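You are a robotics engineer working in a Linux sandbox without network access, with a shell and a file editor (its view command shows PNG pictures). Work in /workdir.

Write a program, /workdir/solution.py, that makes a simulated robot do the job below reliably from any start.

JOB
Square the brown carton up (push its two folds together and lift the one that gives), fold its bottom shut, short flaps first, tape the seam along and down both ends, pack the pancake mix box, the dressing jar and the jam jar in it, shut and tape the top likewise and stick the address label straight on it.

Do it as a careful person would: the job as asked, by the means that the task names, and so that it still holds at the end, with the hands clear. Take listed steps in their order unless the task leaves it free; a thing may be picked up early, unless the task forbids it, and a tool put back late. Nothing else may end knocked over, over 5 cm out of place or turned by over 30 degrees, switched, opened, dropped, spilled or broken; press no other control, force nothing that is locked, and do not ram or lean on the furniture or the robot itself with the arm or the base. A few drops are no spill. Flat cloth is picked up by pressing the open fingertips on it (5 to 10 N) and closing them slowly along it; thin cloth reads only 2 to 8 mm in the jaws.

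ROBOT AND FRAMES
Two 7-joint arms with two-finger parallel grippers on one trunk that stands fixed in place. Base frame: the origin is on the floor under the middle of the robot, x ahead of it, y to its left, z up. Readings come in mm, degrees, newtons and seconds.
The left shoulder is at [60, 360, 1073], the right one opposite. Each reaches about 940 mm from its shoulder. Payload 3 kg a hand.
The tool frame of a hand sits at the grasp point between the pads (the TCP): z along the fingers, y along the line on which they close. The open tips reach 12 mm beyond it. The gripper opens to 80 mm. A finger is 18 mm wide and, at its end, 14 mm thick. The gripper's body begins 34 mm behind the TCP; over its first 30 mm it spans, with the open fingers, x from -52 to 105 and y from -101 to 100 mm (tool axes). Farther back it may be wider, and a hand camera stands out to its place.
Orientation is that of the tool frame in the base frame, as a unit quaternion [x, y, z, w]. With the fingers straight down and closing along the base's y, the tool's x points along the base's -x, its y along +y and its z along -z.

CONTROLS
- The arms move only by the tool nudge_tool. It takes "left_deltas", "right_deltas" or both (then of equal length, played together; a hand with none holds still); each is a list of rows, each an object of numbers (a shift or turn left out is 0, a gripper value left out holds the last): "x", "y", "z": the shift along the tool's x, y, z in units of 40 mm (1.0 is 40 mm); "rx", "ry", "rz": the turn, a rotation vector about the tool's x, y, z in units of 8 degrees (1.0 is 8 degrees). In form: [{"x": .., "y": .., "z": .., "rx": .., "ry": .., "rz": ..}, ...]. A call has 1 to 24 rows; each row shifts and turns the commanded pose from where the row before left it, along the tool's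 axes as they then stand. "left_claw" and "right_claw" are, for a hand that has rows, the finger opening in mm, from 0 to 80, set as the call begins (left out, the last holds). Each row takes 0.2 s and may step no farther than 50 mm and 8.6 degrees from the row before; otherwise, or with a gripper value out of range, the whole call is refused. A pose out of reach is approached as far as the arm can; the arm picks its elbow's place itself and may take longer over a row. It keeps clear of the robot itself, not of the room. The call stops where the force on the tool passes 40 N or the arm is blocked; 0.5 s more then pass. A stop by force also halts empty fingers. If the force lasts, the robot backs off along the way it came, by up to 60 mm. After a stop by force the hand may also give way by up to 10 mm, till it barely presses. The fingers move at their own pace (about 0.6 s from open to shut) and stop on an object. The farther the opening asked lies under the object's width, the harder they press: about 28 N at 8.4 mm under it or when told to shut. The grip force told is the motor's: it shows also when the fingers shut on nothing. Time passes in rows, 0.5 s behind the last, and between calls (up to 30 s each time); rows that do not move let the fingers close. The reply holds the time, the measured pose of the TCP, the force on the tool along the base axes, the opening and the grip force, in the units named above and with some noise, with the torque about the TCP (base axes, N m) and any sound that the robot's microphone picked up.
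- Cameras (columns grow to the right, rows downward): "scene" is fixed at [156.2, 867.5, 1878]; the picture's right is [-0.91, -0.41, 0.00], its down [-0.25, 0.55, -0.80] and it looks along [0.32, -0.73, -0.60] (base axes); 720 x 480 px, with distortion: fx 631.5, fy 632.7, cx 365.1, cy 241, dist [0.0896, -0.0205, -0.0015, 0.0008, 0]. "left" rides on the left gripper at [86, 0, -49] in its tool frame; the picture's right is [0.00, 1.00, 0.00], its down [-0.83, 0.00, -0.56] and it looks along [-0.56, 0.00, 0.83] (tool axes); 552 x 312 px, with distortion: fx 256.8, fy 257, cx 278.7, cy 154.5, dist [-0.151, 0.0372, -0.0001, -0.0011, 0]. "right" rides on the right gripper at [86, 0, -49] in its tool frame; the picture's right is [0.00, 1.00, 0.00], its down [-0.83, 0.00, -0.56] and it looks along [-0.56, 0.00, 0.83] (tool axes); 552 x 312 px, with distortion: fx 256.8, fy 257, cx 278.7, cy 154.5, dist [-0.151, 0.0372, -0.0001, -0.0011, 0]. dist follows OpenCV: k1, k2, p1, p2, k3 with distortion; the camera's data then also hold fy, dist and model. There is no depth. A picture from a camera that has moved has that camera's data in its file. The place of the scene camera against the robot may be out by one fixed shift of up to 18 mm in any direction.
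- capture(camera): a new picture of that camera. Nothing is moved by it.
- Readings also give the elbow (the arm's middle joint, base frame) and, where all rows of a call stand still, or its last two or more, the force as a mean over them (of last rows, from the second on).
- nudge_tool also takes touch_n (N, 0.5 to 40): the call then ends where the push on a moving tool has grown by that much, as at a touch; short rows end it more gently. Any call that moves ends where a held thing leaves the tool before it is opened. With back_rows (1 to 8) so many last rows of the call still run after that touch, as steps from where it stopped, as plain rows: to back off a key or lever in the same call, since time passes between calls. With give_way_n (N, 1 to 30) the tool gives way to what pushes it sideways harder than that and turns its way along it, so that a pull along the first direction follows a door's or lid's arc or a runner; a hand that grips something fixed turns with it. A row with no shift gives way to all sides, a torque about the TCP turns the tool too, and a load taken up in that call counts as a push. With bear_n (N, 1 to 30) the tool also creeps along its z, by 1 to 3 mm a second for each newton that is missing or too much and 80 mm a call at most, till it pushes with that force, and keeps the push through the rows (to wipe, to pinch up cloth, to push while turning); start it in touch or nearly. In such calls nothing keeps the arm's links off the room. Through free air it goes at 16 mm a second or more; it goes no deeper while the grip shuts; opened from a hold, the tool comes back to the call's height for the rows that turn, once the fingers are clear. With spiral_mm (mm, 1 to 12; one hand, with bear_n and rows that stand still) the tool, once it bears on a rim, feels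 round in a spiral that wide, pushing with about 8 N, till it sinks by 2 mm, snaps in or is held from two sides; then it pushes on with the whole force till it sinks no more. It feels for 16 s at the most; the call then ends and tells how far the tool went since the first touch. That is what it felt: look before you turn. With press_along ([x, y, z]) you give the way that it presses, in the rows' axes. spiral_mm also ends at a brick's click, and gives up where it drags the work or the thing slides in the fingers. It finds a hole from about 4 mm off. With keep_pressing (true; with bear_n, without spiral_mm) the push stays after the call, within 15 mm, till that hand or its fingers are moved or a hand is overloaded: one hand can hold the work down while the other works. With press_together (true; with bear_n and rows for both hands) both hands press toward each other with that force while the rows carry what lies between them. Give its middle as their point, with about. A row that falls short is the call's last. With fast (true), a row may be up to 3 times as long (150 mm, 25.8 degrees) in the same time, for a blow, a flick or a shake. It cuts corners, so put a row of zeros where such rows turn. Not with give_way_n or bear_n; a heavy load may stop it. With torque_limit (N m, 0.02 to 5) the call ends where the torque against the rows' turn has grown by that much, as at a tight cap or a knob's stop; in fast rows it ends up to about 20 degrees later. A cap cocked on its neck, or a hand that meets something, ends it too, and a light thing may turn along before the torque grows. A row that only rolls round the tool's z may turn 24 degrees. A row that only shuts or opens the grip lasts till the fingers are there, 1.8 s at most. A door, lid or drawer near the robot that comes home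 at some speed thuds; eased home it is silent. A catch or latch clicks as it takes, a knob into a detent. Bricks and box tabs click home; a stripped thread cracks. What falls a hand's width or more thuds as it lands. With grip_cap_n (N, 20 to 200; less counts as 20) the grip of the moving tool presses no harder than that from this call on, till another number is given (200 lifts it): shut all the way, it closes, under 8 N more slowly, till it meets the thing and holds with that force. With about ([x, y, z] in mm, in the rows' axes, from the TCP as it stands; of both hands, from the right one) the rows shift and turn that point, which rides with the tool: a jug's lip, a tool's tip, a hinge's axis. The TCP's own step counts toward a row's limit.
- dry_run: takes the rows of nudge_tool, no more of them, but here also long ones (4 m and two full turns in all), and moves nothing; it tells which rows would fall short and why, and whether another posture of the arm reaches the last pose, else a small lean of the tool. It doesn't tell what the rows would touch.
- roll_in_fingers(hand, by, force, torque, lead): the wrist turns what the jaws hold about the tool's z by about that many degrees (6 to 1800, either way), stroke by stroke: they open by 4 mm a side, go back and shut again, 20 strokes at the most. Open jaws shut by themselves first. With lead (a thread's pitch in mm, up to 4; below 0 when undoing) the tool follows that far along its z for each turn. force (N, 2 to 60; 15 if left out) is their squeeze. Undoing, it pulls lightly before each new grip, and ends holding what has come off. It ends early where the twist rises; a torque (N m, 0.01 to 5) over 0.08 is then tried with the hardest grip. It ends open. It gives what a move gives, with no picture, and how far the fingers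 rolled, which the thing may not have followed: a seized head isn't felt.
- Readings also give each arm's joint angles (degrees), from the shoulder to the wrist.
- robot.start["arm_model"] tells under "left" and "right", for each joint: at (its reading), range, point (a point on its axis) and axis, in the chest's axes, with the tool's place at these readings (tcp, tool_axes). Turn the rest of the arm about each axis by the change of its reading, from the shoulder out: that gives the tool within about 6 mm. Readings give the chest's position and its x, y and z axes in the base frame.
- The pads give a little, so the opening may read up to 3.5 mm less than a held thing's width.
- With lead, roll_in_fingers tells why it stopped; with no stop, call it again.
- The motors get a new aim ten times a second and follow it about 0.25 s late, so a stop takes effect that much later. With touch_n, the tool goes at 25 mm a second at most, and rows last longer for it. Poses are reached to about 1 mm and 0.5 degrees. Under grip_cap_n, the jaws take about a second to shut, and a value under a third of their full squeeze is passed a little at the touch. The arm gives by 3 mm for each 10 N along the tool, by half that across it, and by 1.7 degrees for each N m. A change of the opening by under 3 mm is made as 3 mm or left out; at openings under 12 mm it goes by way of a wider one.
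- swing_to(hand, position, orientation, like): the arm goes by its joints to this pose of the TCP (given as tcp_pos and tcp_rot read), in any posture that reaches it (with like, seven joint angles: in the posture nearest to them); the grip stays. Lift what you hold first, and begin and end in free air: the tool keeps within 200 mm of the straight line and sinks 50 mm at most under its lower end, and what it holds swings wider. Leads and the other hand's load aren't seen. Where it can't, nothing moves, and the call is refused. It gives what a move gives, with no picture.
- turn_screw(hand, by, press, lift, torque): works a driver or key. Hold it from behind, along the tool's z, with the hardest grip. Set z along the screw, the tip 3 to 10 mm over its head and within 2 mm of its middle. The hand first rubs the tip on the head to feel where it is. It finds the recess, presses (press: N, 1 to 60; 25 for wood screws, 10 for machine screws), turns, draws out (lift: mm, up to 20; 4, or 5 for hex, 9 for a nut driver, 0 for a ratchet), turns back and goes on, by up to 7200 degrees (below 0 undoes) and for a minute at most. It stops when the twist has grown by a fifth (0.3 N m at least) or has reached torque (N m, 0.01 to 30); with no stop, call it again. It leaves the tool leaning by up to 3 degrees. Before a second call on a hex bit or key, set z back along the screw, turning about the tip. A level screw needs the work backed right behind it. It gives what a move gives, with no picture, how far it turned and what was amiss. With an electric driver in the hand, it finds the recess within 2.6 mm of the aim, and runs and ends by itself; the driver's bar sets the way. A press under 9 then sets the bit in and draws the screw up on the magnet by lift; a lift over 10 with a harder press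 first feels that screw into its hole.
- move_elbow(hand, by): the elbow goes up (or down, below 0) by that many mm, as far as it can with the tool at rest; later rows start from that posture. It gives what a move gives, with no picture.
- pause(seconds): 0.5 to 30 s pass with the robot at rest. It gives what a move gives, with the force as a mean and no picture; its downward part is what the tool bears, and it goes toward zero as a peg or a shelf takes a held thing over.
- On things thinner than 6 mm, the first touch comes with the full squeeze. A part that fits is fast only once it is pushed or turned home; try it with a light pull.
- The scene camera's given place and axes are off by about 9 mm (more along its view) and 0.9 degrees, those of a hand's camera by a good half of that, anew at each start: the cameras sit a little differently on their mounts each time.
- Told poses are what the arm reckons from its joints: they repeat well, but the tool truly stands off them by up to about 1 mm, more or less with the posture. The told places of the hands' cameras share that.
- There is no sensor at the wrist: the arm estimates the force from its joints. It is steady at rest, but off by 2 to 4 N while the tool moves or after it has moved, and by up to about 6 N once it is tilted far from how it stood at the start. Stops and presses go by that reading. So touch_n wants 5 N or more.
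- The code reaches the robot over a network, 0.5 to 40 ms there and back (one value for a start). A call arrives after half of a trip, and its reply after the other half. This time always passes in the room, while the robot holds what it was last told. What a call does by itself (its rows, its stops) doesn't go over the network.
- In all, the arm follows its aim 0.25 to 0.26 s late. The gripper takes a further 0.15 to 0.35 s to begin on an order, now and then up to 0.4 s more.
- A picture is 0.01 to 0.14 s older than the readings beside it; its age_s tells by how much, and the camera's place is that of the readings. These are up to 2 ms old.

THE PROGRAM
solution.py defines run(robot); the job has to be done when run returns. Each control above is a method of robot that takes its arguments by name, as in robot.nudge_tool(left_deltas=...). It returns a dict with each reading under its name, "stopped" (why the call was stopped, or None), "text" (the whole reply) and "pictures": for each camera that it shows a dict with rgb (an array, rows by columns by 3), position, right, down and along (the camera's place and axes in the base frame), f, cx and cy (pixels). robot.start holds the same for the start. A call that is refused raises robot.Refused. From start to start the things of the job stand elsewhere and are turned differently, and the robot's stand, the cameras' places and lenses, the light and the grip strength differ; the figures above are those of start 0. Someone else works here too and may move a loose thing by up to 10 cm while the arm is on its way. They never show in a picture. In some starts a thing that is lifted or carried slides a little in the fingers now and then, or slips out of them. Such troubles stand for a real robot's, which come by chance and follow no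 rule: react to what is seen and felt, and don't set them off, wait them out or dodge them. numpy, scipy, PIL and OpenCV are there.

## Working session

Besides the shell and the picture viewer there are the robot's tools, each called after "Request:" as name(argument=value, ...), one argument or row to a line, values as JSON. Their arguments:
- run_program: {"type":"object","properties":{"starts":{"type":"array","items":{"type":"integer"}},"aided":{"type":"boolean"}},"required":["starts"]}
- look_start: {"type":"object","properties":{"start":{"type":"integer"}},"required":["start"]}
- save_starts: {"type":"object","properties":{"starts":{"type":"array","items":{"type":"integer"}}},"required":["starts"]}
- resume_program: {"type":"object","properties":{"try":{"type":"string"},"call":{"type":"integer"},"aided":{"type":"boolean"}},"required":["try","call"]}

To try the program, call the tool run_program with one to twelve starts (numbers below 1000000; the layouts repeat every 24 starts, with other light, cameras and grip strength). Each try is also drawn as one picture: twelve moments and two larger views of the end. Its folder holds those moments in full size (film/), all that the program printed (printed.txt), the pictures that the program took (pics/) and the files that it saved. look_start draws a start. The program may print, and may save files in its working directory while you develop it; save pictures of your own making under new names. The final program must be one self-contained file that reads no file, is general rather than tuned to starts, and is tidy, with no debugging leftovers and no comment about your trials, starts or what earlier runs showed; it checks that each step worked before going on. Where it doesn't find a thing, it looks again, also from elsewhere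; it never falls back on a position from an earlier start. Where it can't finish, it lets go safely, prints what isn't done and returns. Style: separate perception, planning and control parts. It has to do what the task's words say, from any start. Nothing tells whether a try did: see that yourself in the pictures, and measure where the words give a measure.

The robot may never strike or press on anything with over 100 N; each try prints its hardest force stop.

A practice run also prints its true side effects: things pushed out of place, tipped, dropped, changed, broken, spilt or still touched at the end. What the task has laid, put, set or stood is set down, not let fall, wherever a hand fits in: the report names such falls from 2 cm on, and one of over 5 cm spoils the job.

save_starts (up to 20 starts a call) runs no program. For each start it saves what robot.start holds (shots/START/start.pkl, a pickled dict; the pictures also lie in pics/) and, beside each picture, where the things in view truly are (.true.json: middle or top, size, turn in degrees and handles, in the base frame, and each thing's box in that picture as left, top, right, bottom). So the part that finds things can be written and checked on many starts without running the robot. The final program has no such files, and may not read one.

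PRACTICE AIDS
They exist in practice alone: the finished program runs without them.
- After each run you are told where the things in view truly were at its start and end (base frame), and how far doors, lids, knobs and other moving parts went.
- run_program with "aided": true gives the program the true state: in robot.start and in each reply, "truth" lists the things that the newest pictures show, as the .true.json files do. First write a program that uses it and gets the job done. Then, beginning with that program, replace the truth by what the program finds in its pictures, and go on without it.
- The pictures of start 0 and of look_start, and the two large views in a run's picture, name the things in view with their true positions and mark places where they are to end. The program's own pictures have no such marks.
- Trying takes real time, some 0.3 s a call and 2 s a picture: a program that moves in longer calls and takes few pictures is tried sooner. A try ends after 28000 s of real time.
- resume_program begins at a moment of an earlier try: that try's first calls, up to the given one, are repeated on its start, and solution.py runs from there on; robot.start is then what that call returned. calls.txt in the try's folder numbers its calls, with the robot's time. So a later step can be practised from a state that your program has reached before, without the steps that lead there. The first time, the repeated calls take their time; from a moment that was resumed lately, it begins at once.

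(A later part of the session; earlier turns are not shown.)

```bash
cd /workdir; pkill -f fake.py; ps aux --sort=-%cpu | head -5; wc -l src/*.py; for f in runs/083*/log.txt; do echo "== $f"; grep -E "TROUBLE|FAIL|DONE|stopped|THUD|GLANCE|SHORT|NOTE" $f | cut -c1-170; done
```

```text
USER       PID %CPU %MEM    VSZ   RSS TTY      STAT START   TIME COMMAND
root         1  0.4  0.3  67576 15280 ?        S<Ll Dec25   4:42 /process_api --firecracker-init --addr 0.0.0.0:2024 --max-ws-buffer-size 32768 --block-local-connections --log-vsock-port 5002 --control-vsock-port 5001 --listen-vsock-port 2024 --tcp-readiness-only --auth-required
root     15181  0.2  0.0      0     0 ?        I    08:44   0:00 [kdamond.0]
root        43  0.0  0.0      0     0 ?        SN   Dec25   0:11 [khugepaged]
   210 src/10_geometry.py
   122 src/15_things.py
   218 src/20_pictures.py
   271 src/25_eyes.py
   233 src/30_arms.py
   314 src/40_plans.py
   372 src/45_choices.py
   184 src/50_body.py
   666 src/60_job.py
  2590 total
== runs/083_start1/log.txt
  NOTE sunk (np.float64(0.3), np.float64(0.3), array([-11.3, -10.7]))
  NOTE rips ['rr', 'rrsrrrrrrr', '']
  NOTE cut (18, ['snap'])
  TROUBLE the tape has not stuck all along the seam and down both ends [('closed', 2685), ('close', 2347), ('tape', 2521)]
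  NOTE sunk (np.float64(-0.5), np.float64(-0.5), array([-13. , -11.3]))
  NOTE rips ['rr', 'rrrrrrrrrrrrr', 'r']
  NOTE cut (16, ['rip', 'snap'])
  NOTE sunk (np.float64(0.3), np.float64(0.3), array([-11.5, -10.7]))
  NOTE rips ['rr', 'rrrrrrrrrrrrrrr', 'r']
  NOTE cut (18, ['snap'])
    stopped stopped in row 1 (right hand): the force on the tool passed its limit at 40 N (the reading call 593 ('r', array([ 604.1, -628.5,  829.7]), array([-3.7,  0.1, 
  NOTE label None
  TROUBLE the label is not on the carton [('label', 2578)]
    SHORT ['right hand out of reach, approached as far as the arm can: row 9 (row 9: the arm would meet the other arm; short by 7.0 mm and 0.0 degrees)'] [11.1, 63.3, 37.
  NOTE label (array([-2.3, 37. ,  0. ]), 0.46124485005036286)
DONE 1802
== runs/083_start12/log.txt
  TROUBLE the fold has not come up [('square_up', 2223), ('lift_fold', 2211)]
  NOTE sunk (np.float64(-0.3), np.float64(-0.3), array([-21.1, -21.5]))
  NOTE rips ['rr', 'rrrrrrrrrrrrrrr', 'r']
  NOTE cut (18, ['snap'])
  NOTE sunk (np.float64(-0.1), np.float64(0.1), array([-19.3, -22.2]))
  NOTE rips ['rr', 'rrrrrrrrrrrrrrr', 'r']
  NOTE cut (16, ['snap'])
  NOTE label (array([ 9.5, 37.5,  0. ]), -0.22145118274035894)
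DONE 1591
== runs/083_start14/log.txt
  TROUBLE the dressing jar is not in the fingers [('take', 2063)]
  NOTE sunk (np.float64(-0.1), np.float64(1.5), array([-13. , -15.6]))
  NOTE rips ['rr', 'rrrrrrrrrrrr', '']
  NOTE cut (20, ['snap'])
  TROUBLE the tape has not stuck all along the seam and down both ends [('closed', 2685), ('close', 2347), ('tape', 2521)]
  NOTE sunk (np.float64(-1.6), np.float64(12.1), array([-12.9, -30.4]))
  NOTE sunk (np.float64(-0.2), np.float64(17.1), array([-14.4, -35.7]))
  NOTE sunk (np.float64(-1.1), np.float64(7.9), array([-14.2, -33.1]))
  NOTE sunk (np.float64(0.4), np.float64(10.4), array([-15.8, -36.5]))
  TROUBLE the tape gun does not stay in the fingers [('closed', 2685), ('close', 2347), ('tape', 2511), ('bring_gun', 2465)]
  NOTE sunk (np.float64(0.9), np.float64(14.9), array([-15.9, -35.7]))
  NOTE sunk (np.float64(1.1), np.float64(21.5), array([-15.6, -36.8]))
  NOTE sunk (np.float64(0.6), np.float64(9.8), array([-16.1, -37.1]))
  NOTE sunk (np.float64(0.1), np.float64(-1.2), array([-14.6, -17.1]))
    THUD t1167
  NOTE rips ['', '', '']
  NOTE cut (28, [])
  TROUBLE the tape has not stuck all along the seam and down both ends [('closed', 2685), ('close', 2347), ('tape', 2521)]
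FAIL the tape has not stuck all along the seam and down both ends
== runs/083_start15/log.txt
  NOTE sunk (np.float64(-0.2), np.float64(-0.2), array([-16.3, -18.9]))
  NOTE rips ['rr', 'rrrrrrrrrrrrrr', 'r']
  NOTE cut (18, ['snap'])
  NOTE sunk (np.float64(-0.5), np.float64(-0.8), array([-14.2, -15.1]))
  NOTE rips ['rr', 'rrrrrrrrrrrrrr', 'r']
  NOTE cut (20, ['snap'])
    SHORT ['left hand out of reach, approached as far as the arm can: row 3 (row 3: the arm would meet the other arm; short by 9.0 mm and 0.0 degrees)'] [31.7, 49.5, 3.4,
  TROUBLE the left hand fell short [('label', 2573), ('lay_label', 2553), ('press_along', 2259)]
  TROUBLE the left hand finds no way back [('label', 2571), ('inspect', 2010), ('views', 1991), ('park', 2056)]
  NOTE label (array([ 5.2, 34.3,  0. ]), -0.7163143711356934)
DONE 1540
== runs/083_start16/log.txt
  TROUBLE the jam jar is not in the fingers [('take', 2063)]
  NOTE sunk (np.float64(0.7), np.float64(5.7), array([-17.1, -23.8]))
  NOTE rips ['rr', 'rrrrrrrrrrrrrrr', 'r']
  NOTE cut (20, ['snap'])
    stopped stopped in row 1 (right hand): the force on the tool passed its limit at 40 N (the reading call 424 ('r', array([ 892.9, -544.9,  808.5]), array([ 0.2,  1.3, 
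  NOTE sunk (np.float64(0.4), np.float64(1.6), array([-16.1, -18.4]))
  NOTE rips ['rr', 'rrrrrrrrrrrrrr', 'r']
  NOTE cut (16, ['snap'])
  NOTE label (array([ 7.9, 35.1,  0. ]), -0.2782565555486908)
DONE 1638
== runs/083_start18/log.txt
  NOTE sunk (np.float64(-0.1), np.float64(-2.4), array([-6.5, -7.4]))
  NOTE rips ['rr', 'rrrrrrrrrrrrrrr', 'r']
  NOTE cut (20, ['snap'])
  NOTE sunk (np.float64(0.2), np.float64(-0.8), array([-11.9, -13.1]))
  NOTE rips ['rr', 'rrrrrrrrrrrrrrr', 'r']
  NOTE cut (16, ['snap'])
    SHORT ['right hand out of reach, approached as far as the arm can: row 6 (row 6: the arm would meet the other arm; short by 9.0 mm and 0.0 degrees)'] [2.5, 71.0, 51.4
  TROUBLE the right hand fell short [('label', 2573), ('lay_label', 2558)]
    SHORT ['right hand out of reach, approached as far as the arm can: row 1 (row 1: the arm would meet the other arm; short by 8.0 mm and 0.0 degrees)'] [2.5, 71.0, 51.4
  NOTE label (array([ 6.1, 33.7,  0. ]), 0.1956963998421287)
DONE 1767
== runs/083_start19/log.txt
  NOTE sunk (np.float64(0.3), np.float64(2.1), array([-17.2, -15.8]))
  NOTE rips ['rr', 'rrrrrrrrrrrrrrr', 'r']
  NOTE cut (18, ['snap'])
  NOTE sunk (np.float64(-0.2), np.float64(0.2), array([-18.6, -16.2]))
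  NOTE rips ['rr', 'rrrrrrrrrrrrrr', 'r']
  NOTE cut (18, ['snap'])
  NOTE label (array([ 8.6, 36.1,  0. ]), 0.348657425002247)
DONE 1762
== runs/083_start20/log.txt
    stopped stopped in row 17 (left hand): the force on the tool passed its limit at 45 N (the reading call 49 ('l', array([ 637.8, -167.1,  765.8]), array([ 0.2, -0.7, -
  TROUBLE stopped in row 17 (left hand): the force on the tool passed its limit at 45 N (the readings are from after the stop); the commanded pose is now the measured one
  NOTE sunk (np.float64(-0.3), np.float64(0.1), array([ -8.3, -12.7]))
  NOTE rips ['rr', 'rrrrrrrrrrrrrr', 'r']
  NOTE cut (20, ['snap'])
  NOTE sunk (np.float64(0.0), np.float64(0.0), array([ -9.3, -15.3]))
  NOTE rips ['rr', 'rrrrrrrrrrrrr', 'r']
  NOTE cut (14, ['rip', 'snap'])
  NOTE label (array([ 5.4, 37.1,  0. ]), -0.3941765893153307)
DONE 1651
== runs/083_start21/log.txt
  TROUBLE the left hand finds no way there [('square_up', 2223), ('lift_fold', 2203), ('reach', 1877)]
  TROUBLE the left hand finds no way there [('square_up', 2223), ('lift_fold', 2203), ('reach', 1877)]
  TROUBLE the left hand finds no way there [('square_up', 2223), ('lift_fold', 2203), ('reach', 1877)]
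FAIL the left hand finds no way there
== runs/083_start23/log.txt
  NOTE sunk (np.float64(0.1), np.float64(1.7), array([-18.7, -21.6]))
  NOTE rips ['rr', 'rrrrrrrrrrrrrr', 'r']
  NOTE cut (20, ['snap'])
  TROUBLE the dressing jar is not in the fingers [('take', 2063)]
  NOTE sunk (np.float64(0.3), np.float64(0.8), array([-18.9, -20. ]))
  NOTE rips ['rr', 'rrrrrrrrrrrrrr', 'r']
  NOTE cut (16, ['snap'])
  NOTE label (array([ 7.4, 35.8,  0. ]), -0.16651015073979603)
DONE 1676
== runs/083_start5/log.txt
  NOTE sunk (np.float64(-0.3), np.float64(-0.7), array([-7.5, -9.2]))
  NOTE rips ['rr', 'rrrrrrrrrrrrrr', 'r']
  NOTE cut (18, ['snap'])
    stopped stopped in row 4 (right hand): the held thing left the tool; the commanded pose is now the call 363 ('r', array([765.4,  35.3, 902.7]), array([-0.7,  0.6,  0.
  TROUBLE stopped in row 4 (right hand): the held thing left the tool; the commanded pose is now the measured one []
    SHORT ['right hand out of reach, approached as far as the arm can: row 5 (row 5: the arm is stretched; short by 8.0 mm and 0.0 degrees)'] [38.0, -35.7, -14.8, 147.2, 
  NOTE sunk (np.float64(-0.4), np.float64(-2.7), array([-6.8, -6.6]))
  NOTE rips ['rr', 'rrrrrrrrrrrrrr', 'r']
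  NOTE cut (16, ['rip', 'snap'])
    SHORT ['right hand out of reach, approached as far as the arm can: row 6 (row 6: the arm would meet the other arm; short by 7.0 mm and 0.0 degrees)'] [4.4, 70.9, 49.8
  TROUBLE the right hand fell short [('label', 2573), ('lay_label', 2558)]
    SHORT ['right hand out of reach, approached as far as the arm can: row 1 (row 1: the arm would meet the other arm; short by 5.0 mm and 0.0 degrees)'] [4.4, 70.9, 49.8
  NOTE label (array([ 1.5, 37.8,  0. ]), -0.1574150241334554)
DONE 1613
== runs/083_start7/log.txt
  NOTE sunk (np.float64(0.4), np.float64(2.2), array([ -9.3, -11.2]))
  NOTE rips ['rr', 'rrrrrrrrrrrrrr', 'r']
  NOTE cut (18, ['snap'])
  NOTE sunk (np.float64(0.0), np.float64(0.0), array([-12.8, -12.8]))
  NOTE rips ['rr', 'rrrrrrrrrrrrrrr', 'r']
  NOTE cut (16, ['snap'])
  NOTE label (array([-1.1, 36.3,  0. ]), 0.28745545621491253)
DONE 1616
```

```bash
cd /workdir; for f in tmp/s1.txt tmp/s2.txt tmp/s3.txt tmp/s4.txt tmp/f1.txt; do echo "== $f"; grep -E "end|TROUBLE|trouble|no way" $f | cut -c1-160; done
```

```text
== tmp/s1.txt
0 end 1181 545 d p G9/9(178,8,l22,0s) G9/9(178,-8,l22,0s) p* d* j* G9/9(178,8,l22,0s) G9/9(178,-8,l22,1s)
1 end 1164 548 p j G5/5(99,0,l22,0s) G5/5(99,0,l22,0s) p* d* j* G5/5(99,0,l22,0s) G5/5(99,0,l22,0s)
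2 end 1199 564 j d G9/9(157,0,l41,0s) G9/9(157,0,l41,0s) p p* d* j* G9/9(157,0,l41,0s) G9/9(157,0,l41,0s)
3 end 1286 608 p d G9/10(213,8,l32,1s) G9/9(199,-8,l32,0s) j p d p* d* j* G9/10(213,8,l41,0s) G9/9(199,-8,l32,0s)
5 end 1233 587 p d G9/9(230,-64,l49,1s) G9/9(230,64,l49,0s) d j p* d* j* G9/9(230,-64,l49,0s) G9/9(230,64,l49,0s)
7 end 1202 565 p d G8/8(177,0,l32,0s) G8/8(177,0,l32,0s) j p* d* j* G8/8(177,0,l32,0s) G8/8(177,0,l32,0s)
8 end 1197 550 p G8/8(189,8,l32,0s) G8/8(189,-8,l32,0s) j p* d* j* G8/8(189,8,l32,0s) G8/8(189,-8,l32,0s)
9 end 1353 650 j p G9/9(186,0,l32,0s) G9/9(186,0,l32,0s) d j j j j p* d* j j* G9/9(186,0,l32,0s) G9/9(186,-0,l32,0s)
10 end 1196 554 p G7/7(139,-16,l32,0s) G7/7(139,16,l32,0s) d p* d* j* G7/7(139,-16,l32,0s) G7/7(139,16,l32,0s)
11 end 1153 531 G8/8(189,8,l32,0s) G8/8(189,-8,l32,0s) d p* d* j* G8/8(189,8,l32,0s) G8/8(189,-8,l32,0s)
12 end 1177 551 j p G9/9(161,0,l41,0s) G9/9(161,0,l41,0s) p* d* j* G9/9(161,0,l41,0s) G9/9(161,0,l41,0s)
14 end 1208 563 p d G8/8(189,8,l32,0s) G8/8(189,-8,l32,0s) d p* d* j* G8/8(189,8,l32,0s) G8/8(189,-8,l32,0s)
  no way right [ 812. -524.  869.] -> [ 841. -217. 1081.] other gap 133.72560837996951
15:9 close TROUBLE the right hand finds no way there [('close', 2347), ('tape', 2511), ('bring_gun', 2456), ('reach', 97), ('reach', 1877)]
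15 end 940 440 p G10/10(146,32,l32,0s) G10/10(146,-32,l32,0s) j p* d* j* G10/10(146,32,l32,0s)
16 end 1294 615 d p j G10/10(174,8,l32,0s) G10/10(174,-8,l32,0s) j p p* d* j* G10/10(174,8,l32,0s) G10/10(174,-8,l32,0s)
17 end 1204 563 p G8/8(189,8,l32,0s) G8/8(189,-8,l32,1s) d j p* d* j* G8/8(189,8,l32,0s) G8/8(189,-8,l32,0s)
18 end 1289 623 j p d G5/7(163,-88,l49,0s) G3/3(55,-32,l32,0s) G8/8(166,88,l49,0s) d p* d* j* G5/7(163,-88,l49,0s) G3/3(55,-32,l32,0s) G8/8(166,88,l49,0s)
19 end 1355 652 j d G9/11(231,16,l41,0s) G3/3(48,-8,l32,0s) G7/10(217,-16,l22,0s) G4/4(69,-16,l49,0s) j p p* d* j* G9/11(231,16,l41,0s) G3/3(51,-8,l10,0s) G9/11
20 end 1169 544 p G9/9(206,24,l49,0s) G9/9(206,-24,l49,0s) j p* d* j* G9/9(206,24,l49,0s) G9/9(206,-24,l49,0s)
21 end 1196 566 p j G5/5(120,-56,l41,0s) G5/5(120,56,l41,0s) d p* d* j* G5/5(120,-56,l41,0s) G5/5(120,56,l41,0s)
22 end 1210 567 p G7/7(143,16,l32,0s) G7/7(143,-16,l32,0s) d j p* d* j* G7/7(143,16,l32,0s) G7/7(143,-16,l32,0s)
23 end 1258 596 p d G8/8(184,0,l32,0s) G8/8(184,0,l32,0s) j p d p* d* j* G8/8(184,0,l32,0s) G8/8(184,0,l32,0s)
== tmp/s2.txt
0 end 1171 541 d p G9/9(174,8,l22,0s) G9/9(174,-8,l22,0s) p* d* j* G9/9(174,8,l22,0s) G9/9(174,-8,l22,0s)
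1 end 1163 549 p j G5/5(99,0,l22,0s) G5/5(99,0,l22,0s) p* d* j* G5/5(99,0,l22,0s) G5/5(99,0,l22,0s)
2 end 1211 567 j d G9/9(157,0,l41,0s) G9/9(157,0,l41,0s) p p* d* j* G9/9(157,0,l41,0s) G9/9(157,0,l41,0s)
3 end 1301 617 p d G10/10(213,8,l41,0s) G9/10(213,-8,l32,1s) j p d p* d* j* G8/9(200,0,l32,1s) G2/2(28,0,l22,1s) G10/10(213,-5,l32,1s)
5 end 1232 582 p d G9/9(232,-56,l49,0s) G9/9(232,56,l49,0s) d j p* d* j* G9/9(232,-56,l49,0s) G9/9(232,56,l49,0s)
7 end 1204 563 p d G8/8(184,0,l32,0s) G8/8(184,0,l32,0s) j p* d* j* G8/8(184,0,l32,0s) G8/8(184,0,l32,0s)
8 end 1231 570 p G8/8(184,0,l32,0s) G8/8(184,0,l32,0s) j p p* d* j* G8/8(184,0,l32,0s) G8/8(184,0,l32,0s)
9 end 1350 648 j p G8/8(184,0,l32,0s) G8/8(184,0,l32,0s) d j j j j p* d* j j* G8/8(184,0,l32,0s) G8/8(184,0,l32,0s)
10 end 1193 557 p G7/7(134,-16,l32,0s) G7/7(134,16,l32,0s) d p* d* j* G7/7(134,-16,l32,0s) G7/7(134,16,l32,0s)
11 end 1148 530 G8/8(184,0,l32,0s) G8/8(184,0,l32,0s) d p* d* j* G8/8(184,0,l32,0s) G8/8(184,0,l32,0s)
12 end 1180 555 j p G9/9(151,-8,l32,0s) G9/9(151,8,l32,0s) p* d* j* G9/9(151,-8,l32,0s) G9/9(151,8,l32,0s)
14 end 1198 564 p d G8/8(184,0,l32,0s) G8/8(184,0,l32,0s) d p* d* j* G8/8(184,0,l32,1s) G8/8(184,0,l32,0s)
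15 end 1196 560 p G9/9(136,24,l32,0s) G9/9(136,-24,l32,0s) j p* d* j* G9/9(136,24,l32,0s) G9/9(136,-24,l32,0s)
16 end 1260 608 d p j G5/5(111,-24,l32,0s) G5/5(111,24,l32,0s) j p p* d* j* G5/5(111,-24,l32,0s) G5/5(111,24,l32,1s)
17 end 1216 567 p G8/8(184,0,l32,0s) G8/8(184,0,l32,0s) d j p* d* j* G8/8(184,0,l32,0s) G8/8(184,0,l32,0s)
18 end 1242 590 j p d G7/7(165,-32,l49,0s) G7/7(165,32,l49,0s) d p* d* j* G7/7(165,-32,l49,0s) G7/7(165,32,l49,0s)
19 end 1355 652 j d G9/11(231,16,l41,0s) G3/3(48,-8,l32,0s) G7/10(217,-16,l22,0s) G4/4(69,-16,l49,0s) j p p* d* j* G9/11(231,16,l41,0s) G3/3(51,-8,l10,0s) G9/11
20 end 1226 567 p G9/9(206,24,l49,0s) G9/9(206,-24,l49,0s) j p p* d* j* G9/9(206,24,l49,0s) G9/9(206,-24,l49,0s)
21 end 1196 566 p j G5/5(120,-56,l41,1s) G5/5(120,56,l41,0s) d p* d* j* G5/5(120,-56,l41,0s) G5/5(120,56,l41,0s)
22 end 1174 543 p G7/7(151,16,l32,0s) G7/7(151,-16,l32,0s) j p* d* j* G7/7(151,16,l32,0s) G7/7(151,-16,l32,0s)
23 end 1258 596 p d G8/8(184,0,l32,1s) G8/8(184,0,l32,0s) j p d p* d* j* G8/8(184,0,l32,0s) G8/8(184,0,l32,0s)
== tmp/s3.txt
0 end 1176 546 p d G9/9(173,8,l22,0s) G9/9(173,-8,l22,0s) p* d* j* G9/9(173,8,l22,0s) G9/9(173,-8,l22,0s)
1 end 1175 542 p j G6/6(98,8,l22,0s) G6/6(98,-8,l22,0s) p* d* j* G6/6(98,8,l22,0s) G6/6(98,-8,l22,0s)
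2 end 1202 565 d j G9/9(166,0,l41,0s) G9/9(166,0,l41,0s) p p* d* j* G9/9(166,0,l41,0s) G9/9(166,0,l41,0s)
3 end 1230 582 p d G10/10(213,8,l41,0s) G9/10(213,-8,l32,0s) j p* d* j* G8/9(200,0,l32,0s) G2/2(28,0,l22,0s) G10/10(213,-5,l32,0s)
5 end 1220 574 p d G9/9(232,-56,l49,0s) G9/9(232,56,l49,0s) j p* d* j* G9/9(232,-56,l49,0s) G9/9(232,56,l49,0s)
7 end 1210 570 p d G8/8(184,0,l32,0s) G8/8(184,0,l32,0s) j p* d* j* G8/8(184,0,l32,0s) G8/8(184,0,l32,0s)
8 end 1192 553 p G8/8(184,0,l32,0s) G8/8(184,0,l32,0s) j p* d* j* G8/8(184,0,l32,0s) G8/8(184,0,l32,0s)
9 end 1233 581 j p G8/8(184,0,l32,0s) G8/8(184,0,l32,0s) d j p* d* j* G8/8(184,0,l32,0s) G8/8(184,0,l32,0s)
10 end 1216 564 p d G7/7(139,-16,l32,0s) G7/7(139,16,l32,0s) d p* d* j* G7/7(139,-16,l32,0s) G7/7(139,16,l32,0s)
11 end 1150 530 G8/8(184,0,l32,0s) G8/8(184,0,l32,0s) d p* d* j* G8/8(184,0,l32,0s) G8/8(184,0,l32,0s)
12 end 1180 552 j p G9/9(161,0,l41,0s) G9/9(161,0,l41,0s) p* d* j* G9/9(161,0,l41,0s) G9/9(161,0,l32,0s)
14 end 1171 543 d G8/8(184,0,l32,0s) G8/8(184,0,l32,0s) d p* d* j* G8/8(184,0,l32,0s) G8/8(184,0,l32,0s)
15 end 1200 558 p G9/9(146,32,l32,0s) G9/9(146,-32,l32,0s) j p* d* j* G9/9(146,32,l32,0s) G9/9(146,-32,l32,0s)
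16 end 1260 601 d p j G5/5(111,-24,l32,0s) G5/5(111,24,l32,0s) j p p* d* j* G5/5(111,-24,l32,0s) G5/5(111,24,l32,0s)
17 end 1202 563 p G8/8(184,0,l32,0s) G8/8(184,0,l32,0s) d j p* d* j* G8/8(184,0,l32,0s) G8/8(184,0,l32,0s)
18 end 1314 631 j p d G6/7(165,-32,l49,0s) G2/2(19,-8,l22,0s) G7/7(165,32,l49,0s) d p* d* j* G6/7(165,-32,l49,0s) G2/2(19,-8,l22,0s) G7/7(165,32,l49,0s)
19 end 1355 652 j d G9/11(231,16,l41,0s) G3/3(48,-8,l32,0s) G7/10(217,-16,l22,0s) G4/4(69,-16,l49,0s) j p p* d* j* G9/11(231,16,l41,0s) G3/3(51,-8,l10,0s) G9/11
20 end 1197 559 p G9/9(206,24,l41,0s) G9/9(206,-24,l49,0s) j p* d* j* G9/9(206,24,l49,0s) G9/9(206,-24,l49,0s)
21 end 1196 566 p j G5/5(120,-56,l41,0s) G5/5(120,56,l41,0s) d p* d* j* G5/5(120,-56,l41,0s) G5/5(120,56,l41,0s)
22 end 1205 566 p G7/7(151,16,l32,0s) G7/7(151,-16,l32,0s) d j p* d* j* G7/7(151,16,l32,0s) G7/7(151,-16,l32,0s)
23 end 1258 596 p d G8/8(184,0,l32,0s) G8/8(184,0,l32,0s) j p d p* d* j* G8/8(184,0,l32,0s) G8/8(184,0,l32,0s)
== tmp/s4.txt
0 end 1165 542 d p G9/9(173,8,l22,0s) G9/9(173,-8,l22,0s) p* d* j* G9/9(173,8,l22,0s) G9/9(173,-8,l22,0s)
1 end 1155 541 p j G5/5(99,0,l22,0s) G5/5(99,0,l22,0s) p* d* j* G5/5(99,0,l22,0s) G5/5(99,0,l22,0s)
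2 end 1202 565 j d G9/9(157,0,l41,0s) G9/9(157,0,l41,0s) p p* d* j* G9/9(157,0,l41,0s) G9/9(157,0,l41,0s)
3 end 1215 577 p d G10/10(213,8,l41,0s) G9/10(213,-8,l32,0s) j p* d* j* G8/9(200,0,l32,0s) G2/2(28,0,l22,0s) G10/10(213,-5,l32,0s)
5 end 1209 574 p d G7/7(153,-88,l49,0s) G8/8(153,88,l49,0s) j p* d* j* G7/7(153,-88,l49,0s) G8/8(153,88,l49,0s)
7 end 1209 570 p d G8/8(184,0,l32,0s) G8/8(184,0,l32,0s) j p* d* j* G8/8(184,0,l32,0s) G8/8(184,0,l32,0s)
8 end 1214 565 p G8/8(184,0,l32,0s) G8/8(184,0,l32,0s) j p p* d* j* G8/8(184,0,l32,0s) G8/8(184,0,l32,0s)
9 end 1351 652 j p G8/8(184,0,l32,0s) G8/8(184,0,l32,0s) d j j j j p* d* j j* G8/8(184,0,l32,0s) G8/8(184,0,l32,0s)
10 end 1188 552 p G6/6(138,-24,l32,0s) G6/6(138,24,l32,0s) d p* d* j* G6/6(138,-24,l32,0s) G6/6(138,24,l32,0s)
11 end 1160 538 d G8/8(184,0,l32,0s) G8/8(184,0,l32,0s) p* d* j* G8/8(184,0,l32,0s) G8/8(184,0,l32,0s)
12 end 1185 552 j p G9/9(161,0,l41,0s) G9/9(161,0,l41,0s) p* d* j* G9/9(161,0,l41,0s) G9/9(161,0,l32,0s)
14 end 1180 548 d G8/8(184,0,l32,0s) G8/8(184,0,l32,0s) d p* d* j* G8/8(184,0,l32,0s) G8/8(184,0,l32,0s)
15 end 1202 560 p G9/9(146,32,l32,0s) G9/9(146,-32,l32,0s) j p* d* j* G9/9(146,32,l32,0s) G9/9(146,-32,l32,0s)
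16 end 1265 610 d p j G5/5(111,-24,l32,0s) G5/5(111,24,l32,0s) j p p* d* j* G5/5(111,-24,l32,0s) G5/5(111,24,l32,0s)
17 end 1242 584 p G8/8(184,0,l32,0s) G8/8(184,0,l32,0s) d j p p* d* j* G8/8(184,0,l32,0s) G8/8(184,0,l32,0s)
18 end 1254 593 j p d G6/7(165,-32,l49,0s) G7/7(154,29,l49,0s) d p* d* j* G6/7(165,-32,l49,0s) G7/7(154,29,l49,0s)
19 end 1355 652 j d G9/11(231,16,l41,0s) G3/3(48,-8,l32,0s) G7/10(217,-16,l22,0s) G4/4(69,-16,l49,0s) j p p* d* j* G9/11(231,16,l41,0s) G3/3(51,-8,l10,0s) G9/11
20 end 1223 564 p G9/9(206,24,l49,0s) G9/9(206,-24,l49,0s) j p p* d* j* G9/9(206,24,l49,0s) G9/9(206,-24,l49,0s)
21 end 1196 566 p j G5/5(120,-56,l41,0s) G5/5(120,56,l41,0s) d p* d* j* G5/5(120,-56,l41,0s) G5/5(120,56,l41,0s)
22 end 1179 551 p G7/7(151,16,l32,0s) G7/7(151,-16,l32,0s) j p* d* j* G7/7(151,16,l32,0s) G7/7(151,-16,l32,0s)
23 end 1258 596 p d G8/8(184,0,l32,0s) G8/8(184,0,l32,0s) j p d p* d* j* G8/8(184,0,l32,0s) G8/8(184,0,l32,0s)
== tmp/f1.txt
19 end 1351 646 j d G9/11(231,16,l41,0s) G3/3(51,-8,l49,0s) G7/11(231,-16,l10,0s) G5/5(94,-19,l49,0s) j p p* d* j* G9/11(231,16,l41,0s) G3/3(51,-8,l10,0s) G9/11
20 end 1200 563 p G9/9(206,24,l49,0s) G9/9(206,-24,l49,0s) j p p* d* j* G9/9(206,24,l49,0s) G9/9(206,-24,l49,0s)
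21 end 1197 567 p j G5/5(120,-56,l41,0s) G5/5(120,56,l41,0s) d p* d* j* G5/5(120,-56,l41,0s) G5/5(120,56,l41,0s)
22 end 1184 552 p G7/7(151,16,l32,0s) G7/7(151,-16,l32,0s) j p* d* j* G7/7(151,16,l32,0s) G7/7(151,-16,l32,0s)
23 end 1258 596 p d G8/8(184,0,l32,0s) G8/8(184,0,l32,0s) j p d p* d* j* G8/8(184,0,l32,0s) G8/8(184,0,l32,0s)
```

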